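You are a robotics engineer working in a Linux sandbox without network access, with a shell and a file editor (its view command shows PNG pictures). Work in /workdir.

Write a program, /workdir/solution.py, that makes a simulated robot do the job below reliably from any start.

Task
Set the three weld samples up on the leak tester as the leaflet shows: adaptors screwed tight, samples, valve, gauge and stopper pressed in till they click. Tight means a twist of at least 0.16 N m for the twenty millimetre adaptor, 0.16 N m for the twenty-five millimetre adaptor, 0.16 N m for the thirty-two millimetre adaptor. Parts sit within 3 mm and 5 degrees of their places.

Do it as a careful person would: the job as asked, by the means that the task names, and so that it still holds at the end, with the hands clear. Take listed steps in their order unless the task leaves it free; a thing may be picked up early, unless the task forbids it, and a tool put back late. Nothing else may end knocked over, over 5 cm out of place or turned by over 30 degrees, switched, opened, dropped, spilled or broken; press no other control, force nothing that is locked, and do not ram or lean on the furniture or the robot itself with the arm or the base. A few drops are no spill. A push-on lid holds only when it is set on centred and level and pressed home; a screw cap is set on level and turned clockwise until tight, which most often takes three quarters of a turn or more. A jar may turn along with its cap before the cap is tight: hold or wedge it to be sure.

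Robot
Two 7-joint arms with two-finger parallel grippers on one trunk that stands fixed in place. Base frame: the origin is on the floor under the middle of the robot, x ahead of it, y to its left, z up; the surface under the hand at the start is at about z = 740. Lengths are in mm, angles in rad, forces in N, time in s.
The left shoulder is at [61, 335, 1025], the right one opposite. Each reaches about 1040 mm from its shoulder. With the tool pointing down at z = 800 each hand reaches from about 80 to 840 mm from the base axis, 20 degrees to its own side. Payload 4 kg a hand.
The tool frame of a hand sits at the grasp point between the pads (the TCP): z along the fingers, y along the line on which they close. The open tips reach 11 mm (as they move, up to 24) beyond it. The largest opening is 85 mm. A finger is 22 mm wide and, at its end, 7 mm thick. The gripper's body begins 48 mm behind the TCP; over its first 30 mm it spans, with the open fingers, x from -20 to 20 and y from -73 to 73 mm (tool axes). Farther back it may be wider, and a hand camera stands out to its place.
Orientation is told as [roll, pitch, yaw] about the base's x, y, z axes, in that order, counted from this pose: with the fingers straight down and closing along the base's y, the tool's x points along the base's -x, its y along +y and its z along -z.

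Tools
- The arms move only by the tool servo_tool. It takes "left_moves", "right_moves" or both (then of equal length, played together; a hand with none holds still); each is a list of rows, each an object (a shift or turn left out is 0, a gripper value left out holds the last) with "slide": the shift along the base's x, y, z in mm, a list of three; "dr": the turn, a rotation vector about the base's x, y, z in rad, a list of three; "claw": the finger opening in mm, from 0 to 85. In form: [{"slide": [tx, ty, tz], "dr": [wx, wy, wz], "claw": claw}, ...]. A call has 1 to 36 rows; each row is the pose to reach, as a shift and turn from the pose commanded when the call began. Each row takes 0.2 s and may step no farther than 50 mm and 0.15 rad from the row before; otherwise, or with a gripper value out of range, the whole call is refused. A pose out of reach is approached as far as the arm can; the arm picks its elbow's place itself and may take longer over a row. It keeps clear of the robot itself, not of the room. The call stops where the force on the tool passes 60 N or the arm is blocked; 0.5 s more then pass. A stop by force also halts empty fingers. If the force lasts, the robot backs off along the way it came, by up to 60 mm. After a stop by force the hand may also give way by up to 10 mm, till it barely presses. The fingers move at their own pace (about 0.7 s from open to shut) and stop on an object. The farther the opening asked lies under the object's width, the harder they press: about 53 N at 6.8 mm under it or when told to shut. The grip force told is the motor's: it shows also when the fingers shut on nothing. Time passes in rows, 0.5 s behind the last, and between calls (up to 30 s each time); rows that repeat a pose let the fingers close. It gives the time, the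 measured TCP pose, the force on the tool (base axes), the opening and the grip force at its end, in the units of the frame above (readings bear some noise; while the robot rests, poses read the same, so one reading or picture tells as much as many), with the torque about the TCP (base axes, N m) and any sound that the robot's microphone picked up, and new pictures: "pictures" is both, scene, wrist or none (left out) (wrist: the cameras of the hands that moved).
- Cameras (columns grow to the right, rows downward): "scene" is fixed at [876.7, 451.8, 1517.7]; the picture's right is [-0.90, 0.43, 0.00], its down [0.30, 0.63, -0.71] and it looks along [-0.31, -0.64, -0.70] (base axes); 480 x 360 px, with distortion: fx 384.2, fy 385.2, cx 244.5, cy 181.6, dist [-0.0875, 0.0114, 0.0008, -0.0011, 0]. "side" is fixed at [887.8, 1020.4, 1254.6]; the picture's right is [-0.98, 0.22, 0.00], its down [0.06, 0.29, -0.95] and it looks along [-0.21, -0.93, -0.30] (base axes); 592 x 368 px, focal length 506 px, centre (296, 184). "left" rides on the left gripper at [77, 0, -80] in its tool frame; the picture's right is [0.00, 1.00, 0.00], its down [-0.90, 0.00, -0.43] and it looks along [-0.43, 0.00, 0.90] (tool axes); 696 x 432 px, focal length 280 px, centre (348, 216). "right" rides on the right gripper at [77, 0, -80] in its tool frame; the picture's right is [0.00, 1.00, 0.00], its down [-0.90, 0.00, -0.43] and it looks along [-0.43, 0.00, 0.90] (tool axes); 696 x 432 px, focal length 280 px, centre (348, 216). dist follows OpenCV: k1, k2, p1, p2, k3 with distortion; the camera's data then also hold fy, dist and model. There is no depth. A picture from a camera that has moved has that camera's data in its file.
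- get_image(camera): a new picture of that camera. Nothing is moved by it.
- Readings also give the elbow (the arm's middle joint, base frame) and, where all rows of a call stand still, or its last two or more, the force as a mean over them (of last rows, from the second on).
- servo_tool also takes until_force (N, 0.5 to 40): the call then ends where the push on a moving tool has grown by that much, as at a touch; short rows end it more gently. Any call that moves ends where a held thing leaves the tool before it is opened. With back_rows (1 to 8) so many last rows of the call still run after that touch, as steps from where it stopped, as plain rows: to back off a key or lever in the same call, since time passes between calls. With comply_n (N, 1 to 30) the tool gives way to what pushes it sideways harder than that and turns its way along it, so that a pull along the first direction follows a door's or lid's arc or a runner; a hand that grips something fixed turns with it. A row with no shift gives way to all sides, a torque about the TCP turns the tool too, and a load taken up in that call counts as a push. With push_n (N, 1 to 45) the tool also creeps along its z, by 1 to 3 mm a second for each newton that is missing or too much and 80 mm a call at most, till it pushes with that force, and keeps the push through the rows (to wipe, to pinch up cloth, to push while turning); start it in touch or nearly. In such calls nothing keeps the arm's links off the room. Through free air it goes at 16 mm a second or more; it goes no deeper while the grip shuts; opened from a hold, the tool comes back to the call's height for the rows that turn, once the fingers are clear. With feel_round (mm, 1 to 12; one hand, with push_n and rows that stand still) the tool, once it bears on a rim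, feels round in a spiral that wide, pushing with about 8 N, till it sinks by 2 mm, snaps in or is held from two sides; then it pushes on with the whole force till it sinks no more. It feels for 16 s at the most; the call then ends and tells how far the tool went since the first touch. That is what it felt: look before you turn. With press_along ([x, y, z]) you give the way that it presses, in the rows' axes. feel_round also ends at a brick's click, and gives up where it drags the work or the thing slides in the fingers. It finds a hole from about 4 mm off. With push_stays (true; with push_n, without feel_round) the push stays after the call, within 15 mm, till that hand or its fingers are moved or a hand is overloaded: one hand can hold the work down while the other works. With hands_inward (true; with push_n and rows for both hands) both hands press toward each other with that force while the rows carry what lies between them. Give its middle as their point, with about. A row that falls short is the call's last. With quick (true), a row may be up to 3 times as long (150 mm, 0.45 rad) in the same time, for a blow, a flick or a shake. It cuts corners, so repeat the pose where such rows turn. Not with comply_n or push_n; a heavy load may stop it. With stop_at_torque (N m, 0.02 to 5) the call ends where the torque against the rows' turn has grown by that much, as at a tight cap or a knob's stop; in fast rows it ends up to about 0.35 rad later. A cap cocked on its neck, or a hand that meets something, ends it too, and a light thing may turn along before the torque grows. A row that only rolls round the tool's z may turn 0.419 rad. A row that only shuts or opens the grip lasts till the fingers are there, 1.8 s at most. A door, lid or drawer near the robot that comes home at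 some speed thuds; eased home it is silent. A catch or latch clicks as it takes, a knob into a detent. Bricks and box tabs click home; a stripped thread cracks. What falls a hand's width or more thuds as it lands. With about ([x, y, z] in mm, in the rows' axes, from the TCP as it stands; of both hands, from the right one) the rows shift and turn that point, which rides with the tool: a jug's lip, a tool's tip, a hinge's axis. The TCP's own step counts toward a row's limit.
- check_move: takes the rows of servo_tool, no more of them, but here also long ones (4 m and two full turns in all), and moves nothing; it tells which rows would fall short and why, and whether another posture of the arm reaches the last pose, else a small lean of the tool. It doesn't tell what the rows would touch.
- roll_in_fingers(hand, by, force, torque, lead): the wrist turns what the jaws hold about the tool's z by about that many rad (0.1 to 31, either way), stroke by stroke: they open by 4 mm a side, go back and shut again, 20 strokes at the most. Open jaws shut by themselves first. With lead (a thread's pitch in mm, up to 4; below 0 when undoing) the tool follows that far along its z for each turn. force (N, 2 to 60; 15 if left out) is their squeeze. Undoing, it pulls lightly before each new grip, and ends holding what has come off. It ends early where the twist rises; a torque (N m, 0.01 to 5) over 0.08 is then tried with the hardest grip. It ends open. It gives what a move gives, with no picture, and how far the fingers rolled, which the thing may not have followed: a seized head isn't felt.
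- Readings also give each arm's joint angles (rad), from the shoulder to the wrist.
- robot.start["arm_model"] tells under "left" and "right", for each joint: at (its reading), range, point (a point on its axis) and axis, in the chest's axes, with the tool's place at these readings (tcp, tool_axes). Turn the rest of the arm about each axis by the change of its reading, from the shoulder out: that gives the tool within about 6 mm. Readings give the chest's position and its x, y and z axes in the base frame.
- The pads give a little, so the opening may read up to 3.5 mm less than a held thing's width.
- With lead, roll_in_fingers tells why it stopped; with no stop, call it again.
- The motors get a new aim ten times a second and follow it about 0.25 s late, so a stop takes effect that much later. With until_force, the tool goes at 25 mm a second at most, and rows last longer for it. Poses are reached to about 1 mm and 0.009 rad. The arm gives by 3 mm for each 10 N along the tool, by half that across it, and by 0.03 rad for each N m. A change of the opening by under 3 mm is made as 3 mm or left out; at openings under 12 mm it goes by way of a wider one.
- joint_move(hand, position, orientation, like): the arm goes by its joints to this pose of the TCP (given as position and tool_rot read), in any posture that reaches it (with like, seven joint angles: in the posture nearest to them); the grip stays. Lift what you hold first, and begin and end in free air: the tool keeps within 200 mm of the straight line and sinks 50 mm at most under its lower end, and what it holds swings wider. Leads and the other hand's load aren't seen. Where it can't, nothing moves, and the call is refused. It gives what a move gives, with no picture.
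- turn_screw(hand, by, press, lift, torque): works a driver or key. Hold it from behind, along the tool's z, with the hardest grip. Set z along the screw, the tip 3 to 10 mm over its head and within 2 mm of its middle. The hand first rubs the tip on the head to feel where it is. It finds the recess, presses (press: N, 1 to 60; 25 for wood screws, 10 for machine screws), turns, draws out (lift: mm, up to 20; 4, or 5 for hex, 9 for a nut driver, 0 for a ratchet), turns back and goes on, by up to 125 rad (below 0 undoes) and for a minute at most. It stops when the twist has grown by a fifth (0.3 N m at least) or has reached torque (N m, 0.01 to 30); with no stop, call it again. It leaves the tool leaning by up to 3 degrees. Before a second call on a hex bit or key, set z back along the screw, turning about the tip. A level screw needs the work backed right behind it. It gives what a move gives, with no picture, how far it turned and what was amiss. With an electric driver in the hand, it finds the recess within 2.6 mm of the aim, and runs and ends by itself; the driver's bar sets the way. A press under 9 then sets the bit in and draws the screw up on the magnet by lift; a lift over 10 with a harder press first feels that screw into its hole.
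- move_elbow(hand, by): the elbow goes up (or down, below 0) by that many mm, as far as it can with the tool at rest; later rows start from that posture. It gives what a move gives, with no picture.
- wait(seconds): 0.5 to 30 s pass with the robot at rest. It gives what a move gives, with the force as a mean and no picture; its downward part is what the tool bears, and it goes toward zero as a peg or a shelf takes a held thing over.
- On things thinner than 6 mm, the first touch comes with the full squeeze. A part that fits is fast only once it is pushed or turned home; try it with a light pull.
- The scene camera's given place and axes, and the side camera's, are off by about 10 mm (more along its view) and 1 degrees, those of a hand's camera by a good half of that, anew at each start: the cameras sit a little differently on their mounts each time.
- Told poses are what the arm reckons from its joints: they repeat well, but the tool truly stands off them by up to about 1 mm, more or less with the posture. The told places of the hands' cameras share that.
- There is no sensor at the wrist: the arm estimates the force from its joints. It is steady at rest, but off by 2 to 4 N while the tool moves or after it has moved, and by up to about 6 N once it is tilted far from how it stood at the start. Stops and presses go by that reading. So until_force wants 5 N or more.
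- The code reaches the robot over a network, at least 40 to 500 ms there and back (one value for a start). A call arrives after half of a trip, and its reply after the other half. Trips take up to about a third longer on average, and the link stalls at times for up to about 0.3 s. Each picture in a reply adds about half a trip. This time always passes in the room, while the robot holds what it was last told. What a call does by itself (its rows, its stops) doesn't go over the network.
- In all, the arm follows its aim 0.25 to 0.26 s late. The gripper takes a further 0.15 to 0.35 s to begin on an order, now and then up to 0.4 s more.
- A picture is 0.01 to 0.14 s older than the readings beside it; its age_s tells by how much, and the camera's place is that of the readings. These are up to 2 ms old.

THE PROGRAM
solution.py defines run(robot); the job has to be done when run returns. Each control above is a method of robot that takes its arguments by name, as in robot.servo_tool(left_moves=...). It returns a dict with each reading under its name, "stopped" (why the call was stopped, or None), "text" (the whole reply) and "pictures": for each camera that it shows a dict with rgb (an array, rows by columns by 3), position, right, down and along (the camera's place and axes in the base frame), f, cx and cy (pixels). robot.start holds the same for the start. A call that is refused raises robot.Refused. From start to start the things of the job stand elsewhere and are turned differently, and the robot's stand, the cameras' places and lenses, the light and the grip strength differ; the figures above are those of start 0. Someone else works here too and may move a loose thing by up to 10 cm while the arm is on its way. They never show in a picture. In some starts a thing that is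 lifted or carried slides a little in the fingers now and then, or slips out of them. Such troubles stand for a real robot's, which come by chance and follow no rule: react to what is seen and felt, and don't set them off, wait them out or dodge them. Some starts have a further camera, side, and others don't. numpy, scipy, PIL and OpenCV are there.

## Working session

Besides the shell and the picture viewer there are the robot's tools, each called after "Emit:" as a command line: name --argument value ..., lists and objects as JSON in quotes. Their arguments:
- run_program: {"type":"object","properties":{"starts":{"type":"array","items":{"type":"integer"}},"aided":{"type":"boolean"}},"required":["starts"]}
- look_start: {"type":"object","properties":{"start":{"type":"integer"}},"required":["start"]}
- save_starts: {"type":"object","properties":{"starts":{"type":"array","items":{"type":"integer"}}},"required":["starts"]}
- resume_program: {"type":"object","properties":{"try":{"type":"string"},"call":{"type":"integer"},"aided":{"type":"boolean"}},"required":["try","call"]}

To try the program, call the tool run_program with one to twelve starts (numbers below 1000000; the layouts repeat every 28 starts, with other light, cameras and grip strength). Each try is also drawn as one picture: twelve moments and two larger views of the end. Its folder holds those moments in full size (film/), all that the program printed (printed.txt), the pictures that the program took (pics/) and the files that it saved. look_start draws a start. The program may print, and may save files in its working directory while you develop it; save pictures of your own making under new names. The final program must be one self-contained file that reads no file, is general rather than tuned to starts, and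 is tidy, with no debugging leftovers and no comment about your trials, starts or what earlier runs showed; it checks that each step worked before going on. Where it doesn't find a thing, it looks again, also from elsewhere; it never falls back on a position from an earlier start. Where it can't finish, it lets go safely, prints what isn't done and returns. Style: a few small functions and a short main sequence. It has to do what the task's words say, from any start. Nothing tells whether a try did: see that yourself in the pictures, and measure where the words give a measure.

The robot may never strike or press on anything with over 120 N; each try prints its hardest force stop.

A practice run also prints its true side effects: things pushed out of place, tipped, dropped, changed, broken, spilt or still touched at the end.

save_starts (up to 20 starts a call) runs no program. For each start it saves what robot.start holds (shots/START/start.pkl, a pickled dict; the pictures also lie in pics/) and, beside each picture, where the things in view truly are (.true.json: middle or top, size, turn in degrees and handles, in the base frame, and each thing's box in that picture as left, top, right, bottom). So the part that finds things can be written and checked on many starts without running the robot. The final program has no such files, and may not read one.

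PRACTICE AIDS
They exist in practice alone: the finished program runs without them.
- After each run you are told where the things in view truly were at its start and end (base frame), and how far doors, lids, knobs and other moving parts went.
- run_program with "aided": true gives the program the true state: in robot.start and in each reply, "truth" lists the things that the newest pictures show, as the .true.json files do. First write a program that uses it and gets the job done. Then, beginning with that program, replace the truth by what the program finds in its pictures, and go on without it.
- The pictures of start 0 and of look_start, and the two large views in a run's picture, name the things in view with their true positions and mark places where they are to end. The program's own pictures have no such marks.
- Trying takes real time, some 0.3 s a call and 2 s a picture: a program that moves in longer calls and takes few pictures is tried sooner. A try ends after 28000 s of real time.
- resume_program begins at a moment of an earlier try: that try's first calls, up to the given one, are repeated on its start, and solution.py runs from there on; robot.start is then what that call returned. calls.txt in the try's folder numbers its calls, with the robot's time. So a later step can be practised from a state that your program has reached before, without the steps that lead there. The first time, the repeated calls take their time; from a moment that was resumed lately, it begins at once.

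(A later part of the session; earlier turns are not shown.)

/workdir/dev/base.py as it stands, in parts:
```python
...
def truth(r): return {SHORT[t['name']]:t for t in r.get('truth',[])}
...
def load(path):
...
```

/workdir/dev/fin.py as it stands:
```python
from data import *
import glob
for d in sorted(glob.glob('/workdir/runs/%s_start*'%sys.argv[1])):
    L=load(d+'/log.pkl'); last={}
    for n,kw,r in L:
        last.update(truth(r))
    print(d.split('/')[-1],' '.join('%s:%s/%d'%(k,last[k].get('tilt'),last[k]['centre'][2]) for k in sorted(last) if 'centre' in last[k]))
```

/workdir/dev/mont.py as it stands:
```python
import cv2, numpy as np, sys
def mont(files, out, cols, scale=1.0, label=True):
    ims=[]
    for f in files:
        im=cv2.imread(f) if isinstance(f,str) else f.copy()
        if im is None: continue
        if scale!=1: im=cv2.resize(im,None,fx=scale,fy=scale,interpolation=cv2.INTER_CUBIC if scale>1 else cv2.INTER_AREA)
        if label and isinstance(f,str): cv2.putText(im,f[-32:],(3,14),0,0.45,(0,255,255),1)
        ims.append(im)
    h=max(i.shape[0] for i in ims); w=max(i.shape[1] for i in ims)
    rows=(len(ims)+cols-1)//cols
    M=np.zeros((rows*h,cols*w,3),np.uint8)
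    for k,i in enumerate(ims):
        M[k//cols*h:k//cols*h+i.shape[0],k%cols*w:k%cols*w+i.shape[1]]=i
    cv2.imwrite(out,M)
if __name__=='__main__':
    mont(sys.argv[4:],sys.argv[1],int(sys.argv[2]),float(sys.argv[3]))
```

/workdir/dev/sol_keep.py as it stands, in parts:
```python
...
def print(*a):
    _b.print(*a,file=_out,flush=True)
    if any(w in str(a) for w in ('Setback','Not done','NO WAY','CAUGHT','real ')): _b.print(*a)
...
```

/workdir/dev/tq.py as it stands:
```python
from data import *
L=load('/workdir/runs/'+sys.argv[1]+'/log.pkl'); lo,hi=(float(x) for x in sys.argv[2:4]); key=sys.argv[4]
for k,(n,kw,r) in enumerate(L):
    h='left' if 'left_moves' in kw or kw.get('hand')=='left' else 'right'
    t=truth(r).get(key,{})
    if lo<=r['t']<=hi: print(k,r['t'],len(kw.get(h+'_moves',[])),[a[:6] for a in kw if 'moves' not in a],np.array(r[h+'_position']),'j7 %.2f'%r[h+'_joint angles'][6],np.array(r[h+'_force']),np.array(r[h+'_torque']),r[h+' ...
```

Emit:
run_program --starts '[1,4,5,11,24,7,9,12,14,15]' --aided true

```text
start 1: the program ran to its end; ended at 2008 s after 806 calls; force stops 0; side effects: none; picture: runs/022_start1/film.png
truly, at the start (base frame, mm): twenty millimetre adaptor middle [313.0, -239.0, 756.0], turned -178.0 degrees; twenty millimetre weld sample middle [656.0, 114.0, 754.0], turned 1.0 degrees; bleed valve middle [756.0, -115.0, 755.0], turned -162.0 degrees; twenty-five millimetre adaptor middle [492.0, 6.0, 756.0], turned -47.0 degrees; twenty-five millimetre weld sample middle [781.0, 235.0, 756.0], turned 35.0 degrees; pressure gauge middle [523.0, -252.0, 755.0], turned -162.0 degrees; thirty-two millimetre adaptor middle [452.0, -121.0, 756.0], turned -35.0 degrees; thirty-two millimetre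 weld sample middle [604.0, 11.0, 759.0], turned 68.0 degrees; blanking stopper middle [422.0, -55.0, 760.0], turned -49.0 degrees; leaflet middle [776.0, -270.0, 873.0], turned -136.0 degrees
truly, at the end (base frame, mm): twenty millimetre adaptor middle [696.0, -39.0, 790.0], turned 15.0 degrees; twenty millimetre weld sample middle [696.0, -39.0, 830.0], turned 141.0 degrees; bleed valve middle [702.0, -36.0, 896.0], turned 22.0 degrees; twenty-five millimetre adaptor middle [633.0, -103.0, 790.0], turned -41.0 degrees; twenty-five millimetre weld sample middle [633.0, -103.0, 836.0], turned 91.0 degrees; pressure gauge middle [633.0, -103.0, 913.0], turned -135.0 degrees; thirty-two millimetre adaptor middle [569.0, -166.0, 790.0], turned 87.0 degrees; thirty-two millimetre weld sample middle [569.0, -166.0, 833.0], turned -106.0 degrees; blanking stopper middle [569.0, -166.0, 887.0], turned -91.0 degrees
Setback at 984 s: the valve doesn't click
Setback at 1088 s: the valve doesn't click
Setback at 1189 s: the valve doesn't click
Setback at 1312 s: found no way to take the valve
Setback at 1400 s: found no way to take the valve
Setback at 1493 s: found no way to take the valve
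Setback at 1593 s: found no way to take the valve
Setback at 1665 s: found no way to take the valve
Setback at 1715 s: the fingers met something on their way to the valve
Setback at 1780 s: the fingers met something on their way to the valve
Setback at 1826 s: the fingers met something on their way to the valve
Setback at 1893 s: the fingers met something on their way to the valve
Setback at 1953 s: the fingers met something on their way to the valve
Setback at 2003 s: the fingers met something on their way to the valve
Not done: valve
real 1410 cpu 101 22:50:34

start 4: the program ran to its end; ended at 1206 s after 441 calls; force stops 0; side effects: none; picture: runs/022_start4/film.png
truly, at the start (base frame, mm): twenty millimetre adaptor middle [515.0, -76.0, 756.0], turned 105.0 degrees; twenty millimetre weld sample middle [580.0, 280.0, 753.0], turned 97.0 degrees; bleed valve middle [542.0, -220.0, 755.0], turned 95.0 degrees; twenty-five millimetre adaptor middle [696.0, -70.0, 756.0], turned 19.0 degrees; twenty-five millimetre weld sample middle [671.0, 59.0, 756.0], turned -97.0 degrees; pressure gauge middle [611.0, -207.0, 755.0], turned -122.0 degrees; thirty-two millimetre adaptor middle [476.0, 282.0, 756.0], turned 157.0 degrees; thirty-two millimetre weld sample middle [547.0, 47.0, 760.0], turned 56.0 degrees; blanking stopper middle [451.0, -244.0, 760.0], turned -158.0 degrees
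truly, at the end (base frame, mm): twenty millimetre adaptor middle [620.0, 65.0, 790.0], turned 120.0 degrees; twenty millimetre weld sample middle [620.0, 65.0, 830.0], turned 94.0 degrees; bleed valve middle [620.0, 65.0, 889.0], turned -137.0 degrees; twenty-five millimetre adaptor middle [620.0, -25.0, 790.0], turned -149.0 degrees; twenty-five millimetre weld sample middle [620.0, -25.0, 836.0], turned 94.0 degrees; pressure gauge middle [620.0, -25.0, 913.0], turned -90.0 degrees; thirty-two millimetre adaptor middle [620.0, -115.0, 790.0], turned -3.0 degrees; thirty-two millimetre weld sample middle [620.0, -115.0, 833.0], turned -154.0 degrees; blanking stopper middle [620.0, -115.0, 887.0], turned -179.0 degrees; leaflet middle [837.0, -11.0, 873.0], turned -89.0 degrees
real 992 cpu 98 22:43:24

start 5: the program ran to its end; ended at 1464 s after 487 calls; force stops 0; side effects: none; picture: runs/022_start5/film.png
truly, at the start (base frame, mm): twenty millimetre adaptor middle [603.0, 233.0, 756.0], turned -75.0 degrees; twenty millimetre weld sample middle [535.0, 152.0, 754.0], turned -17.0 degrees; bleed valve middle [344.0, -100.0, 755.0], turned 150.0 degrees; twenty-five millimetre adaptor middle [411.0, 27.0, 756.0], turned -109.0 degrees; twenty-five millimetre weld sample middle [477.0, 86.0, 756.0], turned -12.0 degrees; pressure gauge middle [551.0, 39.0, 755.0], turned 144.0 degrees; thirty-two millimetre adaptor middle [493.0, -70.0, 756.0], turned -139.0 degrees; thirty-two millimetre weld sample middle [948.0, 120.0, 759.0], turned 24.0 degrees; blanking stopper middle [510.0, -246.0, 760.0], turned 56.0 degrees; leaflet middle [752.0, -111.0, 873.0], turned -129.0 degrees
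truly, at the end (base frame, mm): twenty millimetre adaptor middle [697.0, 102.0, 790.0], turned -156.0 degrees; twenty millimetre weld sample middle [697.0, 102.0, 830.0], turned 91.0 degrees; bleed valve middle [698.0, 102.0, 890.0], turned 96.0 degrees; twenty-five millimetre adaptor middle [633.0, 39.0, 790.0], turned -164.0 degrees; twenty-five millimetre weld sample middle [633.0, 39.0, 836.0], turned 79.0 degrees; pressure gauge middle [633.0, 39.0, 913.0], turned -135.0 degrees; thirty-two millimetre adaptor middle [569.0, -25.0, 790.0], turned -50.0 degrees; thirty-two millimetre weld sample middle [569.0, -25.0, 833.0], turned -99.0 degrees; blanking stopper middle [569.0, -25.0, 887.0], turned 138.0 degrees; leaflet middle [752.0, -111.0, 873.0], turned -129.0 degrees
real 1135 cpu 114 22:45:35

start 11: the program ran to its end; ended at 1906 s after 759 calls; force stops 0; side effects: none; picture: runs/022_start11/film.png
truly, at the start (base frame, mm): twenty millimetre adaptor middle [601.0, 135.0, 756.0], turned -32.0 degrees; twenty millimetre weld sample middle [738.0, 139.0, 758.0], turned 139.0 degrees; bleed valve middle [380.0, -142.0, 755.0], turned 45.0 degrees; twenty-five millimetre adaptor middle [940.0, 113.0, 756.0], turned 28.0 degrees; twenty-five millimetre weld sample middle [610.0, 266.0, 756.0], turned 11.0 degrees; pressure gauge middle [490.0, 38.0, 755.0], turned 126.0 degrees; thirty-two millimetre adaptor middle [504.0, 145.0, 756.0], turned 137.0 degrees; thirty-two millimetre weld sample middle [711.0, 47.0, 759.0], turned 49.0 degrees; blanking stopper middle [522.0, -251.0, 760.0], turned 29.0 degrees; leaflet middle [774.0, -105.0, 873.0], turned -133.0 degrees
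truly, at the end (base frame, mm): twenty millimetre adaptor middle [697.0, 102.0, 790.0], turned -90.0 degrees; twenty millimetre weld sample middle [697.0, 102.0, 830.0], turned -131.0 degrees; bleed valve middle [698.0, 102.0, 890.0], turned 101.0 degrees; twenty-five millimetre adaptor middle [633.0, 39.0, 790.0], turned -118.0 degrees; twenty-five millimetre weld sample middle [633.0, 39.0, 836.0], turned -123.0 degrees; pressure gauge middle [633.0, 39.0, 913.0], turned -135.0 degrees; thirty-two millimetre adaptor middle [569.0, -25.0, 790.0], turned -167.0 degrees; thirty-two millimetre weld sample middle [569.0, -25.0, 833.0], turned -169.0 degrees; blanking stopper middle [569.0, -25.0, 887.0], turned 37.0 degrees; leaflet middle [774.0, -105.0, 873.0], turned -133.0 degrees
Setback at 71 s: the 32 mm adaptor isn't where it was
Setback at 1464 s: the valve doesn't click
Setback at 1600 s: the valve doesn't click
Setback at 1707 s: the valve doesn't click
real 1460 cpu 172 22:51:22

start 24: the program ran to its end; ended at 1190 s after 472 calls; force stops 0; side effects: none; picture: runs/022_start24/film.png
truly, at the start (base frame, mm): twenty millimetre adaptor middle [315.0, 328.0, 756.0], turned -60.0 degrees; twenty millimetre weld sample middle [411.0, 274.0, 754.0], turned -174.0 degrees; bleed valve middle [518.0, 442.0, 755.0], turned -99.0 degrees; twenty-five millimetre adaptor middle [620.0, 706.0, 756.0], turned 73.0 degrees; twenty-five millimetre weld sample middle [477.0, 708.0, 756.0], turned 103.0 degrees; pressure gauge middle [578.0, 97.0, 755.0], turned -147.0 degrees; thirty-two millimetre adaptor middle [359.0, 413.0, 756.0], turned -7.0 degrees; thirty-two millimetre weld sample middle [440.0, 567.0, 759.0], turned 99.0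 degrees; blanking stopper middle [409.0, 58.0, 760.0], turned 172.0 degrees; leaflet middle [700.0, 401.0, 873.0], turned -90.0 degrees
truly, at the end (base frame, mm): twenty millimetre adaptor middle [470.0, 465.0, 790.0], turned -8.0 degrees; twenty millimetre weld sample middle [470.0, 465.0, 830.0], turned 51.0 degrees; bleed valve middle [470.0, 465.0, 889.0], turned -124.0 degrees; twenty-five millimetre adaptor middle [470.0, 375.0, 790.0], turned 130.0 degrees; twenty-five millimetre weld sample middle [470.0, 375.0, 836.0], turned 105.0 degrees; pressure gauge middle [470.0, 375.0, 913.0], turned -90.0 degrees; thirty-two millimetre adaptor middle [470.0, 285.0, 790.0], turned -115.0 degrees; thirty-two millimetre weld sample middle [470.0, 285.0, 833.0], turned -101.0 degrees; blanking stopper middle [470.0, 285.0, 887.0], turned 96.0 degrees; leaflet middle [702.0, 400.0, 873.0], turned -90.0 degrees
Setback at 500 s: the left hand fell short: stopped in row 5 (left hand): the held thing left the tool; the commanded pose is now the measured one
Setback at 989 s: the valve doesn't click
real 969 cpu 79 22:43:01

start 7: the program ran to its end; ended at 1747 s after 614 calls; force stops 0; side effects: none; picture: runs/022_start7/film.png
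truly, at the start (base frame, mm): twenty millimetre adaptor middle [425.0, -231.0, 756.0], turned 73.0 degrees; twenty millimetre weld sample middle [970.0, 79.0, 754.0], turned 52.0 degrees; bleed valve middle [575.0, -167.0, 755.0], turned 174.0 degrees; twenty-five millimetre adaptor middle [637.0, 152.0, 756.0], turned -156.0 degrees; twenty-five millimetre weld sample middle [569.0, 22.0, 756.0], turned -149.0 degrees; pressure gauge middle [539.0, 115.0, 755.0], turned 12.0 degrees; thirty-two millimetre adaptor middle [507.0, -5.0, 756.0], turned -4.0 degrees; thirty-two millimetre weld sample middle [691.0, 263.0, 759.0], turned 102.0 degrees; blanking stopper middle [417.0, -17.0, 760.0], turned -140.0 degrees; leaflet middle [795.0, -169.0, 873.0], turned -132.0 degrees
truly, at the end (base frame, mm): twenty millimetre adaptor middle [732.0, 67.0, 790.0], turned -3.0 degrees; twenty millimetre weld sample middle [732.0, 67.0, 830.0], turned 113.0 degrees; bleed valve middle [732.0, 67.0, 890.0], turned 154.0 degrees; twenty-five millimetre adaptor middle [668.0, 3.0, 790.0], turned -138.0 degrees; twenty-five millimetre weld sample middle [668.0, 3.0, 836.0], turned 29.0 degrees; pressure gauge middle [668.0, 3.0, 913.0], turned -135.0 degrees; thirty-two millimetre adaptor middle [605.0, -60.0, 790.0], turned -114.0 degrees; thirty-two millimetre weld sample middle [605.0, -60.0, 833.0], turned -167.0 degrees; blanking stopper middle [605.0, -60.0, 887.0], turned 142.0 degrees
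Setback at 562 s: the right hand fell short: stopped in row 5 (right hand): the held thing left the tool; the commanded pose is now the measured one
Setback at 1045 s: the right hand fell short: stopped in row 4 (right hand): the held thing left the tool; the commanded pose is now the measured one
Setback at 1262 s: the stopper doesn't click
Setback at 1358 s: found no way to take the stopper
Setback at 1534 s: found no way to take the stopper
real 1259 cpu 100 22:47:39

start 9: the program ran to its end; ended at 1381 s after 463 calls; force stops 0; side effects: none; picture: runs/022_start9/film.png
truly, at the start (base frame, mm): twenty millimetre adaptor middle [272.0, 526.0, 756.0], turned 14.0 degrees; twenty millimetre weld sample middle [469.0, 402.0, 782.0], turned 93.0 degrees; bleed valve middle [240.0, 263.0, 755.0], turned 18.0 degrees; twenty-five millimetre adaptor middle [480.0, 272.0, 756.0], turned 174.0 degrees; twenty-five millimetre weld sample middle [277.0, 445.0, 756.0], turned 148.0 degrees; pressure gauge middle [323.0, 247.0, 755.0], turned 64.0 degrees; thirty-two millimetre adaptor middle [403.0, 758.0, 756.0], turned 166.0 degrees; thirty-two millimetre weld sample middle [275.0, 746.0, 759.0], turned -62.0 degrees; blanking stopper middle [242.0, 320.0, 760.0], turned -84.0 degrees; leaflet middle [620.0, 431.0, 873.0], turned -90.0 degrees
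truly, at the end (base frame, mm): twenty millimetre adaptor middle [420.0, 515.0, 790.0], turned 4.0 degrees; twenty millimetre weld sample middle [513.0, 439.0, 754.0], turned -171.0 degrees; bleed valve middle [332.0, 316.0, 755.0], turned -6.0 degrees; twenty-five millimetre adaptor middle [420.0, 425.0, 790.0], turned 8.0 degrees; twenty-five millimetre weld sample middle [420.0, 425.0, 836.0], turned 78.0 degrees; pressure gauge middle [270.0, 555.0, 755.0], turned 148.0 degrees; thirty-two millimetre adaptor middle [420.0, 335.0, 790.0], turned -173.0 degrees; thirty-two millimetre weld sample middle [420.0, 335.0, 833.0], turned -76.0 degrees; blanking stopper middle [242.0, 320.0, 760.0], turned -84.0 degrees; leaflet middle [620.0, 431.0, 873.0], turned -90.0 degrees
Setback at 616 s: found no way to take the 20 mm sample
Setback at 657 s: found no way to take the 20 mm sample
Setback at 709 s: found no way to take the 20 mm sample
Setback at 776 s: found no way to take the 20 mm sample
Setback at 822 s: found no way to take the 20 mm sample
Setback at 895 s: found no way to take the 20 mm sample
Setback at 937 s: found no way to take the 20 mm sample
Setback at 1004 s: found no way to take the 20 mm sample
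Setback at 1049 s: found no way to take the 20 mm sample
Setback at 1106 s: found no way to take the 20 mm sample
Setback at 1154 s: found no way to take the 20 mm sample
Setback at 1221 s: found no way to take the 20 mm sample
Setback at 1265 s: found no way to take the 20 mm sample
Setback at 1324 s: found no way to take the 20 mm sample
Setback at 1366 s: found no way to take the 20 mm sample
Not done: 20 mm sample, valve, gauge, stopper
real 1091 cpu 183 22:45:04

start 12: the program ran to its end; ended at 1425 s after 590 calls; force stops 0; side effects: none; picture: runs/022_start12/film.png
truly, at the start (base frame, mm): twenty millimetre adaptor middle [595.0, 9.0, 756.0], turned 162.0 degrees; twenty millimetre weld sample middle [674.0, 158.0, 754.0], turned 156.0 degrees; bleed valve middle [466.0, -319.0, 755.0], turned -6.0 degrees; twenty-five millimetre adaptor middle [648.0, -184.0, 756.0], turned 160.0 degrees; twenty-five millimetre weld sample middle [632.0, 84.0, 756.0], turned 41.0 degrees; pressure gauge middle [545.0, -331.0, 755.0], turned -57.0 degrees; thirty-two millimetre adaptor middle [497.0, -103.0, 756.0], turned -48.0 degrees; thirty-two millimetre weld sample middle [806.0, 224.0, 759.0], turned -59.0 degrees; blanking stopper middle [359.0, -188.0, 760.0], turned 13.0 degrees; leaflet middle [825.0, -224.0, 873.0], turned -135.0 degrees
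truly, at the end (base frame, mm): twenty millimetre adaptor middle [732.0, -4.0, 790.0], turned 144.0 degrees; twenty millimetre weld sample middle [732.0, -4.0, 830.0], turned 89.0 degrees; bleed valve middle [733.0, -4.0, 890.0], turned -165.0 degrees; twenty-five millimetre adaptor middle [668.0, -67.0, 790.0], turned -114.0 degrees; twenty-five millimetre weld sample middle [668.0, -67.0, 836.0], turned -93.0 degrees; pressure gauge middle [668.0, -67.0, 913.0], turned -135.0 degrees; thirty-two millimetre adaptor middle [605.0, -131.0, 790.0], turned -146.0 degrees; thirty-two millimetre weld sample middle [605.0, -131.0, 833.0], turned -160.0 degrees; blanking stopper middle [605.0, -131.0, 887.0], turned -170.0 degrees; leaflet middle [825.0, -224.0, 873.0], turned -135.0 degrees
Setback at 855 s: the valve doesn't click
Setback at 1048 s: the valve doesn't click
Setback at 1191 s: found no way to take the valve
Setback at 1250 s: the fingers met something on their way to the valve
Setback at 1307 s: the fingers met something on their way to the valve
real 1072 cpu 72 22:44:32

start 14: the program ran to its end; ended at 1235 s after 440 calls; force stops 0; side effects: none; picture: runs/022_start14/film.png
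truly, at the start (base frame, mm): twenty millimetre adaptor middle [262.0, 42.0, 756.0], turned -178.0 degrees; twenty millimetre weld sample middle [276.0, 599.0, 753.0], turned -159.0 degrees; bleed valve middle [238.0, 265.0, 755.0], turned 63.0 degrees; twenty-five millimetre adaptor middle [391.0, 706.0, 756.0], turned 96.0 degrees; twenty-five millimetre weld sample middle [297.0, 343.0, 756.0], turned 157.0 degrees; pressure gauge middle [373.0, 42.0, 755.0], turned -120.0 degrees; thirty-two millimetre adaptor middle [370.0, 542.0, 756.0], turned -61.0 degrees; thirty-two millimetre weld sample middle [487.0, 511.0, 760.0], turned -3.0 degrees; blanking stopper middle [295.0, 453.0, 760.0], turned 105.0 degrees; leaflet middle [644.0, 356.0, 873.0], turned -90.0 degrees
truly, at the end (base frame, mm): twenty millimetre adaptor middle [420.0, 465.0, 790.0], turned 128.0 degrees; twenty millimetre weld sample middle [420.0, 465.0, 830.0], turned 125.0 degrees; bleed valve middle [420.0, 465.0, 889.0], turned 121.0 degrees; twenty-five millimetre adaptor middle [420.0, 375.0, 790.0], turned 118.0 degrees; twenty-five millimetre weld sample middle [420.0, 375.0, 836.0], turned 87.0 degrees; pressure gauge middle [420.0, 375.0, 913.0], turned -90.0 degrees; thirty-two millimetre adaptor middle [420.0, 285.0, 790.0], turned -25.0 degrees; thirty-two millimetre weld sample middle [420.0, 285.0, 833.0], turned -131.0 degrees; blanking stopper middle [420.0, 285.0, 887.0], turned -48.0 degrees; leaflet middle [644.0, 356.0, 873.0], turned -90.0 degrees
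Setback at 182 s: the 32 mm adaptor isn't where it was
Setback at 380 s: the left hand fell short: stopped in row 12 (left hand): the held thing left the tool; the commanded pose is now the measured one
Setback at 942 s: the right hand fell short: stopped in row 4 (right hand): the held thing left the tool; the commanded pose is now the measured one
real 1000 cpu 94 22:43:31

start 15: the program ran to its end; ended at 1039 s after 353 calls; force stops 0; side effects: none; picture: runs/022_start15/film.png
truly, at the start (base frame, mm): twenty millimetre adaptor middle [425.0, -105.0, 756.0], turned 133.0 degrees; twenty millimetre weld sample middle [427.0, 63.0, 754.0], turned -43.0 degrees; bleed valve middle [346.0, -81.0, 755.0], turned 22.0 degrees; twenty-five millimetre adaptor middle [347.0, 23.0, 756.0], turned 113.0 degrees; twenty-five millimetre weld sample middle [712.0, 235.0, 756.0], turned 172.0 degrees; pressure gauge middle [578.0, -142.0, 755.0], turned 146.0 degrees; thirty-two millimetre adaptor middle [387.0, -191.0, 756.0], turned 63.0 degrees; thirty-two millimetre weld sample middle [600.0, 78.0, 760.0], turned 17.0 degrees; blanking stopper middle [491.0, -197.0, 760.0], turned -80.0 degrees; leaflet middle [742.0, -25.0, 873.0], turned -90.0 degrees
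truly, at the end (base frame, mm): twenty millimetre adaptor middle [520.0, 65.0, 790.0], turned -177.0 degrees; twenty millimetre weld sample middle [520.0, 65.0, 830.0], turned 102.0 degrees; bleed valve middle [520.0, 65.0, 889.0], turned 105.0 degrees; twenty-five millimetre adaptor middle [520.0, -25.0, 790.0], turned -165.0 degrees; twenty-five millimetre weld sample middle [520.0, -25.0, 836.0], turned 48.0 degrees; pressure gauge middle [520.0, -25.0, 913.0], turned -90.0 degrees; thirty-two millimetre adaptor middle [520.0, -115.0, 790.0], turned 90.0 degrees; thirty-two millimetre weld sample middle [520.0, -115.0, 833.0], turned -131.0 degrees; blanking stopper middle [520.0, -115.0, 887.0], turned -58.0 degrees; leaflet middle [742.0, -25.0, 873.0], turned -90.0 degrees
real 832 cpu 59 22:40:32
```

```bash
cd /workdir/dev; python3 fin.py 022; grep -v "turn \|found\|seen" ../runs/022_start1/dev.txt | awk '/fit_part valve/{f=1} f' | cut -c1-150 | head -60; python3 tq.py 022_start1 905 990 val | cut -c1-170
```

```text
022_start1 a20:0/790 a25:0/790 a32:0/790 gau:0/913 leaf:0/873 s20:0/830 s25:0/836 s32:0/833 sto:0/887 val:13/896
022_start11 a20:0/790 a25:0/790 a32:0/790 gau:0/913 leaf:0/873 s20:0/830 s25:0/836 s32:0/833 sto:0/887 val:4/890
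022_start12 a20:0/790 a25:0/790 a32:0/790 gau:0/913 leaf:0/873 s20:0/830 s25:0/836 s32:0/833 sto:0/887 val:2/890
022_start14 a20:0/790 a25:0/790 a32:0/790 gau:0/913 leaf:0/873 s20:0/830 s25:0/836 s32:0/833 sto:0/887 val:0/889
022_start15 a20:0/790 a25:0/790 a32:0/790 gau:0/913 leaf:0/873 s20:0/830 s25:0/836 s32:0/833 sto:0/887 val:0/889
022_start24 a20:0/790 a25:0/790 a32:0/790 gau:0/913 leaf:0/873 s20:0/830 s25:0/836 s32:0/833 sto:0/887 val:0/889
022_start4 a20:0/790 a25:0/790 a32:0/790 gau:0/913 leaf:0/873 s20:0/830 s25:0/836 s32:0/833 sto:0/887 val:0/889
022_start5 a20:0/790 a25:0/790 a32:0/790 gau:0/913 leaf:0/873 s20:0/830 s25:0/836 s32:0/833 sto:0/887 val:2/890
022_start7 a20:0/790 a25:0/790 a32:0/790 gau:0/913 leaf:0/873 s20:0/830 s25:0/836 s32:0/833 sto:0/887 val:0/890
022_start9 a20:0/790 a25:0/790 a32:0/790 gau:96/755 leaf:0/873 s20:88/754 s25:0/836 s32:0/833 sto:0/760 val:89/755
912 fit_part valve right 30 2.3 [14. 75.]
  again 0.3 0.7
  descend 920.3 [-0.41  0.03 -0.25] F [-0.1  1.2 -0.1] T 0.03 gap 38.0 0.1  
  in hand 0.3 0.28 [-2.62  0.4   3.43] 1.0
  in hand 0.29 0.32 [ 0.41 -1.08  0.27] 0.5
  descend 932.1 [ 0.01 -0.23  7.28] F [-0.4 -3.1 -0.6] T 0.16 gap 29.6 39.0 (right hand): the force on the to 
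  descend 933.4 [0.41 0.67 6.08] F [-1.2 -2.4 -1.1] T 0.33 gap 29.6 38.8 (right hand): the force on the to 
  push 15 935.5 [685.7 -26.9 921.2] F [-2.6 -5.5 14.4] T 0.29 gap 29.6 38.2  
  push 2 937.7 [685.6 -27.  921.4] F [ 2.  -5.1  1.5] T 0.32 gap 29.6 39.0  
  seated 937.7 [ 0.91 -0.63  2.58] F [ 2.  -5.1  1.5] T 0.32 gap 29.6 39.0  
946 press_part valve right 19.0 0.4 [17. 17.]
  descend 953.9 [0.28 0.43 4.56] F [-1.8  0.2  6.4] T -0.03 gap 19.6 0.1  
  descend 954.7 [0.38 0.43 4.56] F [-1.8  0.2  6.3] T -0.02 gap 19.6 1.1  
  push 30 956.9 [704.2 -39.8 949.1] F [-2.2 -2.6 29.5] T 0.03 gap 19.6 1.9  
  pressed 956.9 [ 3.48 -0.07  3.56] F [-2.2 -2.6 29.5] T 0.03 gap 19.6 1.9  
  descend 961.3 [0.68 0.73 3.86] F [-2.4 -0.7  4.8] T 0.06 gap 19.6 0.5  
  descend 962.1 [0.68 0.73 3.86] F [-2.3 -0.6  5.1] T 0.06 gap 19.6 0.1  
  push 45 965.3 [706.3 -39.7 948.5] F [-2.5 -0.7  2.7] T 0.01 gap 17.2 0.4 (right hand): the arm was blocked 
  pressed 965.3 [5.58 0.03 2.96] F [-2.5 -0.7  2.7] T 0.01 gap 17.2 0.4 (right hand): the arm was blocked 
  descend 969.4 [ 0.18 -0.07  3.66] F [-1.  -0.9  0.4] T -0.03 gap 17.2 0.4 (right hand): the force on the to 
  descend 971.1 [ 0.18 -0.47  3.66] F [-0.7 -1.3  4. ] T 0.05 gap 17.2 0.2  
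  push 45 973.8 [702.  -40.1 949. ] F [-1.3 -1.9  2.4] T 0.03 gap 17.6 0.1 (right hand): the arm was blocked 
  shove 975.0 [702.1 -40.2 949. ] F [-1.8 -1.8  4.9] T 0.1 gap 17.6 0.9  
  pressed 975.0 [ 1.38 -0.47  3.46] F [-1.8 -1.8  4.9] T 0.1 gap 17.6 0.9  
  descend 978.0 [0.48 0.33 3.56] F [-0.9 -0.8  3.7] T -0.01 gap 17.2 0.1  
  descend 978.8 [0.38 0.33 3.46] F [-0.9 -0.9  4.2] T -0.02 gap 17.2 0.0  
  push 45 980.9 [702.7 -39.1 948.6] F [-10.   -3.5  42.6] T -0.2 gap 18.0 4.1  
  shove 982.6 [703.7 -39.5 949. ] F [-0.3  1.5  0.6] T -0.21 gap 17.6 0.4 (right hand): the arm was blocked 
  pressed 982.6 [2.98 0.23 3.46] F [-0.3  1.5  0.6] T -0.21 gap 17.6 0.4 (right hand): the arm was blocked 
Setback at 984 s: the valve doesn't click
calibrated right 6 0.55
1028 fit_part valve right 30 0.7 [16. 16.]
  descend 1042.3 [-0.6  -0.23  0.6 ] F [0.  1.1 0.3] T -0.09 gap 37.6 0.1  
  push 15 1045.9 [696.  -40.7 925.9] F [-3.3 -2.1 15.6] T 0.03 gap 29.6 37.7  
  push 2 1048.1 [695.9 -40.6 925.9] F [-0.1 -0.3  2.1] T 0.03 gap 29.1 38.4  
  seated 1048.1 [-0.24  0.88  2.58] F [-0.1 -0.3  2.1] T 0.03 gap 29.1 38.4  
1054 press_part valve right 19.0 0.4 [17. 17.]
  descend 1060.4 [0.38 0.33 3.96] F [-2.6 -1.3  3.4] T -0.12 gap 19.2 0.3  
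  descend 1061.2 [0.38 0.33 3.86] F [-2.7 -1.4  3.6] T -0.1 gap 19.2 0.5  
  push 30 1063.4 [703.  -41.2 948.4] F [-5.4 -4.7 28.9] T -0.18 gap 20.0 3.8  
  pressed 1063.4 [ 2.28 -1.47  2.86] F [-5.4 -4.7 28.9] T -0.18 gap 20.0 3.8  
  descend 1066.8 [0.28 0.33 3.86] F [-0.8 -0.9 -2.2] T 0.02 gap 19.2 0.1 (right hand): the force on the to 
  descend 1067.9 [-0.32 -0.27  3.76] F [0.1 1.5 0. ] T -0.09 gap 19.2 0.0 (right hand): the force on the to 
  push 45 1070.1 [703.1 -40.  948.2] F [-10.9  -5.7  43.3] T -0.02 gap 20.0 4.8  
  pressed 1070.1 [ 2.38 -0.27  2.66] F [-10.9  -5.7  43.3] T -0.02 gap 20.0 4.8  
  descend 1073.5 [-0.62  0.23  3.36] F [-1.3 -0.5  1.3] T 0.06 gap 19.2 0.4 (right hand): the force on the to 
  descend 1074.2 [-0.52  0.23  3.36] F [-2.  -0.4  3.9] T 0.06 gap 19.2 0.5  
  push 45 1077.0 [703.3 -40.8 948. ] F [-11.2  -7.2  43.1] T -0.07 gap 18.4 7.6  
  shove 1078.7 [705.2 -41.8 948.3] F [-1.3  0.   1.1] T -0.07 gap 17.2 0.1 (right hand): the arm was blocked 
  pressed 1078.7 [ 4.48 -2.07  2.76] F [-1.3  0.   1.1] T -0.07 gap 17.2 0.1 (right hand): the arm was blocked 
  descend 1081.8 [0.48 0.63 3.16] F [-0.9 -0.2  1.7] T 0.11 gap 20.4 0.2  
  descend 1082.6 [0.38 0.63 3.06] F [-0.8 -0.3  2.5] T 0.09 gap 20.4 0.2  
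  push 45 1084.7 [702.2 -39.8 947.9] F [-11.2  -7.2  43.1] T -0.07 gap 18.8 5.2  
  shove 1086.4 [702.8 -40.3 948.4] F [-1.8 -0.9  3.7] T -0.06 gap 18.0 0.2 (right hand): the arm was blocked 
  pressed 1086.4 [ 2.08 -0.57  2.86] F [-1.8 -0.9  3.7] T -0.06 gap 18.0 0.2 (right hand): the arm was blocked 
Setback at 1088 s: the valve doesn't click
calibrated right 6 0.48
1130 fit_part valve right 30 0.7 [16. 16.]
  descend 1140.9 [-0.66  0.61  0.03] F [ 0.4 -1.3  0.5] T -0.03 gap 38.0 0.0  
  push 15 1144.5 [695.5 -39.8 924.7] F [-2.3 -3.6 15.1] T 0.06 gap 29.1 37.3  
338 906.3 8 ['push_n', 'press_'] [ 634.  -102.   977.1] j7 2.40 [-4.3 -1.6 29.3] [-0.25  0.41 -0.06] 0.0  snap [ 479. -105.  755.] -15.0 89
339 907.1 1 [] [ 634.1 -103.3  999.4] j7 2.42 [-0.8  0.3 -2.3] [-0.21 -0.13  0.04] 0.0   [ 479. -105.  755.] -15.0 89
340 909.1 1 ['until_'] [ 633.6 -102.3 1033.6] j7 2.44 [0.8 0.6 0.1] [ 0.    0.07 -0.05] 0.0   [ 479. -105.  755.] -15.0 89
341 912.1 12 [] [ 465.4 -167.2 1077.4] j7 2.24 [ 0.4  0.9 -0.2] [-0.11  0.27  0.  ] 0.0   [ 479. -105.  755.] -15.0 89
342 916.6 16 [] [ 473.1 -131.1  827.8] j7 1.09 [0.2 0.5 0. ] [-0.08 -0.07 -0.13] 38.0   [ 479. -105.  755.] -15.0 89
343 917.4 1 ['pictur'] [ 473.2 -131.1  828.1] j7 1.09 [0.2 0.5 0.1] [-0.08 -0.08 -0.13] 38.0   [ 479. -105.  755.] -15.0 89
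344 918.3 1 [] [ 472.4 -130.6  807.7] j7 1.09 [-0.4  0.3 -0.1] [-0.11 -0.05 -0.05] 38.0   [ 479. -105.  755.] -15.0 89
345 920.3 1 ['until_'] [ 472.5 -130.6  773.1] j7 1.10 [-0.1  1.2 -0.1] [-0.24  0.02  0.03] 38.0   [ 479. -105.  755.] -15.0 89
346 921.6 1 [] [ 472.4 -130.6  773.3] j7 1.10 [-0.3  1.2  0.3] [-0.26  0.02  0.02] 29.1   [ 479. -105.  755.] -15.0 89
347 922.4 1 ['pictur'] [ 472.4 -130.6  773.3] j7 1.10 [-0.2  1.2  0.3] [-0.26  0.02  0.02] 29.1   [ 479. -105.  755.] -15.0 90
348 926.1 14 [] [ 557.3  -88.4 1070.8] j7 0.83 [-0.1 -1.  -0.6] [0.17 0.26 0.02] 29.1   [ 566.  -73. 1043.] -4.0 62
349 929.5 13 [] [685.3 -26.8 943.9] j7 1.03 [-0.1 -2.  -0.3] [0.56 0.31 0.26] 29.1   [698. -39. 917.] 11.0 1
350 930.3 1 ['pictur'] [685.3 -26.5 943.5] j7 1.03 [ 0.5 -2.9 -2.2] [0.37 0.12 0.26] 29.1   [698. -39. 916.] 11.0 1
351 932.1 1 ['until_'] [684.7 -26.6 926.1] j7 1.01 [-0.4 -3.1 -0.6] [0.47 0.34 0.16] 29.6 row 1   [697. -39. 899.] 11.0 2
352 933.4 1 ['until_'] [685.1 -25.7 924.9] j7 1.03 [-1.2 -2.4 -1.1] [ 0.35 -0.08  0.33] 29.6 row 1   [697. -39. 898.] 11.0 1
353 935.5 8 ['push_n', 'press_'] [685.7 -26.9 921.2] j7 1.00 [-2.6 -5.5 14.4] [0.36 0.31 0.29] 29.6   [698. -40. 895.] 11.0 2
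354 937.7 8 ['push_n', 'press_'] [685.6 -27.  921.4] j7 1.01 [ 2.  -5.1  1.5] [0.55 0.22 0.32] 29.6   [697. -39. 895.] 11.0 3
355 938.9 1 [] [684.5 -25.9 921.2] j7 1.01 [-0.1 -3.3 -0.8] [0.42 0.21 0.29] 38.4   [698. -40. 895.] 11.0 2
356 940.9 1 ['until_'] [684.8 -25.8 956.5] j7 1.06 [-0.6 -2.6 -0.8] [0.52 0.1  0.23] 38.4   [698. -40. 895.] 11.0 2
357 943.7 11 [] [ 598.7 -141.2 1008. ] j7 1.07 [-0.6 -0.2  0.9] [0.31 0.31 0.11] 38.4   [698. -40. 895.] 11.0 2
358 946.5 11 [] [ 451.8 -137.1 1076.1] j7 1.04 [ 0.6 -0.6 -0.9] [0.2  0.14 0.17] 38.4   [698. -40. 895.] 11.0 2
359 951.1 18 [] [ 700.6  -40.  1001.2] j7 -0.64 [-0.6  1.3 -0.7] [-0.16  0.07 -0.26] 19.6   [698. -40. 895.] 11.0 2
360 951.9 1 [] [700.9 -39.6 982.3] j7 -0.65 [-1.2  0.3  1. ] [0.1  0.02 0.03] 19.6   [698. -40. 895.] 11.0 2
361 953.9 1 ['until_'] [701.  -39.3 950.1] j7 -0.66 [-1.8  0.2  6.4] [ 0.08  0.05 -0.03] 19.6   [698. -39. 895.] 11.0 3
362 954.7 1 ['until_'] [701.1 -39.3 950.1] j7 -0.66 [-1.8  0.2  6.3] [ 0.08  0.04 -0.02] 19.6   [698. -39. 895.] 11.0 3
363 956.9 8 ['push_n', 'press_'] [704.2 -39.8 949.1] j7 -0.67 [-2.2 -2.6 29.5] [-0.14  0.29  0.03] 19.6   [700. -40. 894.] 12.0 6
364 958.4 1 [] [700.4 -39.6 967.2] j7 -0.66 [-0.1 -0.7 -0.3] [ 0.2   0.1  -0.04] 19.6   [698. -40. 894.] 12.0 4
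365 959.9 1 [] [700.6 -39.6 964.7] j7 -0.65 [-0.5 -0.1  0.5] [0.15 0.09 0.09] 19.6   [698. -40. 894.] 12.0 4
366 961.3 1 ['until_'] [701.4 -39.  949.4] j7 -0.66 [-2.4 -0.7  4.8] [0.07 0.08 0.06] 19.6   [699. -39. 894.] 12.0 4
367 962.1 1 ['until_'] [701.4 -39.  949.4] j7 -0.66 [-2.3 -0.6  5.1] [0.09 0.08 0.06] 19.6   [699. -39. 894.] 12.0 4
368 965.3 8 ['push_n', 'press_'] [706.3 -39.7 948.5] j7 -0.68 [-2.5 -0.7  2.7] [-0.02 -0.01  0.01] 17.2 row 8   [700. -40. 893.] 13.0 8
369 966.6 1 [] [706.6 -39.3 992.8] j7 -0.66 [-1.2 -1.1 -1.1] [ 0.26 -0.12  0.06] 20.0   [700. -40. 893.] 13.0 8
370 967.5 1 [] [700.4 -39.7 964.9] j7 -0.66 [ 0.7 -0.1 -0.4] [0.05 0.22 0.02] 20.0   [700. -40. 893.] 13.0 8
371 969.4 1 ['until_'] [700.9 -39.8 949.2] j7 -0.67 [-1.  -0.9  0.4] [ 0.02  0.01 -0.03] 17.2 row 1   [700. -39. 893.] 13.0 8
372 971.1 1 ['until_'] [700.9 -40.2 949.2] j7 -0.67 [-0.7 -1.3  4. ] [0.11 0.08 0.05] 17.2   [700. -40. 893.] 13.0 7
373 973.8 8 ['push_n', 'press_'] [702.  -40.1 949. ] j7 -0.67 [-1.3 -1.9  2.4] [0.28 0.06 0.03] 17.6 row 8   [700. -39. 893.] 13.0 8
374 975.0 3 [] [702.1 -40.2 949. ] j7 -0.68 [-1.8 -1.8  4.9] [0.26 0.11 0.1 ] 17.6   [700. -39. 893.] 13.0 8
375 975.8 1 [] [702.6 -40.2 987.7] j7 -0.66 [ 0.8  0.7 -0.3] [-0.07  0.31 -0.09] 17.2   [700. -39. 893.] 13.0 8
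376 976.6 1 [] [700.9 -39.3 968.3] j7 -0.66 [-0.3 -0.5 -1.4] [ 0.04 -0.02  0.01] 17.2   [700. -39. 893.] 13.0 8
377 978.0 1 ['until_'] [701.2 -39.4 949.1] j7 -0.67 [-0.9 -0.8  3.7] [ 0.07  0.1  -0.01] 17.2   [700. -39. 893.] 13.0 7
378 978.8 1 ['until_'] [701.1 -39.4 949. ] j7 -0.67 [-0.9 -0.9  4.2] [ 0.1   0.1  -0.02] 17.2   [700. -39. 893.] 13.0 7
379 980.9 8 ['push_n', 'press_'] [702.7 -39.1 948.6] j7 -0.68 [-10.   -3.5  42.6] [-0.65  0.5  -0.2 ] 18.0   [700. -39. 893.] 14.0 8
380 982.6 3 [] [703.7 -39.5 949. ] j7 -0.68 [-0.3  1.5  0.6] [ 0.    0.11 -0.21] 17.6 row 3   [700. -39. 893.] 16.0 8
381 983.4 1 [] [704.4 -39.2 990.1] j7 -0.67 [-1.4  0.  -2.5] [ 0.15 -0.16  0.11] 17.2   [700. -39. 893.] 16.0 8
382 984.4 1 [] [700.8 -39.6 967.4] j7 -0.66 [-0.1 -0.3 -1.5] [ 0.05  0.02 -0.04] 17.2   [700. -39. 893.] 16.0 8
383 986.4 1 ['until_'] [ 700.5  -39.7 1004.8] j7 -0.64 [-0.5  1.5 -2.3] [-0.11  0.1  -0.18] 17.2   [700. -39. 893.] 16.0 8
384 989.4 12 [] [ 456.5 -147.6 1076.4] j7 -0.62 [-0.1  1.6 -0.4] [-0.24  0.08  0.06] 17.2   [700. -39. 893.] 16.0 8
```

```bash
cd /workdir/dev; cat > t39.py <<'E'
from data import *
keys=sys.argv[2].split(',')
for run in sorted(sum([glob.glob(f'/workdir/runs/{a}_*') for a in sys.argv[1].split(',')],[])):
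  L=load(run+'/log.pkl')
  for key in keys:
    out=[]
    for k,(n,kw,r) in enumerate(L):
        if ('push_n' in kw and kw['push_n']>9) or 'snap' in str(r.get('heard')):
            h='left' if 'left_moves' in kw else 'right'
            T=truth(r); p=np.array(r[h+'_position'])
            c=[q for q in T if q!='leaf' and T[q]['centre'][2]>800 and norm(np.array(T[q]['centre'])[:2]-p[:2])<45]
            if c and max(c,key=lambda q:T[q]['centre'][2])==key:
                t0=truth(L[k-1][2]).get(key,T[key]); t=T[key]
                tilt=np.degrees(np.arccos(np.cos(r[h+'_tool_rot'][0])*np.cos(r[h+'_tool_rot'][1])))
                out.append(f"{'F' if 'feel_round' in kw else ''}{kw.get('push_n','sh')}@{tilt:.0f}:{t0['centre'][2]-800:.0f}/{t0['tilt']}>{t['centre'][2]-800:.0f}/{t['tilt']}{'*' if 'snap' in str(r.get('heard')) else ''}{'B' if r['stopped'] else ''}")
    if out: print(run[-11:],key,' '.join(out[:14]))
E
python3 t39.py 019,020,022 val; python3 t39.py 022 sto,gau,s20
```

```text
/019_start0 val 25@77:100/1>89/1*
/019_start1 val 25@77:98/2>94/5 35@77:94/5>93/5 45@78:93/5>91/6*B
019_start10 val 25@77:96/1>89/0*
019_start13 val 25@76:98/0>94/3 35@77:94/3>93/4 45@78:93/4>89/0*
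019_start16 val 25@49:95/1>93/1 35@50:93/1>89/0*
019_start25 val 25@88:98/2>90/1*
/019_start3 val 25@77:96/1>89/0*
/019_start6 val 25@91:96/1>93/1 35@92:93/1>89/0*
020_start17 val 15@77:98/0>95/0 30@1:94/0>89/0*
020_start19 val 15@58:97/3>94/3 30@1:94/3>90/3*
/020_start2 val 15@76:98/1>95/1 30@10:95/0>93/5 15@17:92/3>91/1 30@10:91/1>90/3*
/022_start1 val 15@76:98/1>95/2 30@19:95/3>94/6 45@19:94/4>93/8B 45@18:93/7>93/8B 45@19:93/7>93/8 15@17:94/4>94/5 30@18:94/5>93/6 45@19:94/5>93/8 45@19:93/5>93/8 45@19:93/8>93/8 15@17:93/5>93/5 30@18:93/6>94/10 45@20:94/9>94/19B 45@19:94/19>94/19B
022_start11 val 15@91:98/1>95/0 30@10:95/1>94/6 45@11:94/2>93/7B 45@10:93/7>93/8 45@10:93/8>93/9 15@8:94/5>94/5 30@10:94/6>94/7 45@10:94/6>93/8 45@10:94/5>93/10 45@10:93/9>93/10 15@8:94/4>94/4 30@10:94/4>94/6 45@10:94/5>93/8 45@10:93/5>93/8
022_start12 val 15@60:98/1>94/4 30@19:94/4>93/7 45@19:93/4>93/8B 45@19:93/7>93/9B 45@19:93/9>93/9B 15@17:94/3>94/5 30@19:94/5>93/7 45@19:94/5>93/8B 45@19:93/8>93/7B 45@19:93/7>93/8B 15@30:94/2>94/2 30@19:94/2>90/5*
022_start14 val 15@60:96/1>94/1 30@1:94/0>89/0*
022_start15 val 15@91:97/1>95/0 30@0:95/2>89/1*
022_start24 val F10@53:101/12>102/18 15@53:102/18>102/18 15@91:97/1>94/1 30@0:94/1>89/0*
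/022_start4 val 15@58:98/3>95/3 30@1:95/2>89/0*
/022_start5 val 15@56:99/5>95/3 30@10:94/2>93/5 45@10:92/2>90/6 sh@9:90/6>90/2* 45@10:90/2>90/4
/022_start7 val 15@93:98/1>94/2 30@19:94/0>90/3*
/022_start1 sto 15@0:88/2>87/0*
/022_start1 gau 15@0:114/0>114/0 30@1:114/0>113/0*
/022_start1 s20 15@61:32/1>31/1 30@10:31/0>30/1*
022_start11 sto 15@13:88/1>88/1 30@1:88/0>87/0 45@1:88/0>87/0*
022_start11 gau 15@16:114/0>114/0 30@9:114/0>113/0*
022_start11 s20 15@89:32/1>31/1 30@10:31/0>31/3 45@10:31/0>30/1*
022_start12 sto 15@8:88/1>88/1 30@1:88/0>87/0*
022_start12 gau 15@8:114/0>114/0 30@9:114/0>113/0*
022_start12 s20 15@90:32/1>31/1 30@19:31/0>31/4 45@19:31/0>30/0*B
022_start14 sto 15@12:88/0>88/0 30@0:88/0>87/0*
022_start14 gau F10@89:124/5>115/2B 15@0:114/0>114/0 30@8:114/0>113/0*
022_start14 s20 15@76:31/0>31/0 30@1:32/0>31/1 45@0:31/0>30/1*
022_start15 sto 15@8:88/0>88/0 30@1:88/0>87/0*
022_start15 gau 15@0:114/0>114/1 30@1:114/0>113/0*
022_start15 s20 F10@91:45/1>32/2 15@91:32/2>32/3 30@0:31/0>30/1*
022_start24 sto 15@0:88/0>88/0 30@0:88/0>87/0*
022_start24 gau 15@0:114/0>113/0*
022_start24 s20 15@32:32/2>31/2 30@1:31/0>31/1 45@1:31/0>30/1* 30@0:30/0>30/0
/022_start4 sto 15@13:88/0>87/0*
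/022_start4 gau 15@8:114/0>114/0 30@10:114/0>113/0*
/022_start4 s20 15@76:32/1>31/1 30@1:32/0>31/2 45@1:31/0>30/1*
/022_start5 sto 15@16:88/0>88/0 30@1:88/0>87/0*
/022_start5 gau 15@16:114/1>114/0 30@9:114/0>113/1*
/022_start5 s20 15@91:32/1>31/1 30@9:31/0>30/1*
/022_start7 sto F10@3:98/8>91/13B 15@3:91/13>91/13 30@9:91/13>91/13 45@10:91/13>91/13 45@10:91/13>91/12 45@10:91/12>90/12 15@8:88/0>88/0 30@9:88/0>87/0*
/022_start7 gau 15@30:114/0>114/0 30@18:114/0>113/1*
/022_start7 s20 15@51:31/0>31/1 30@19:31/0>32/4 45@20:31/0>32/4B 45@19:31/0>30/0*B
```

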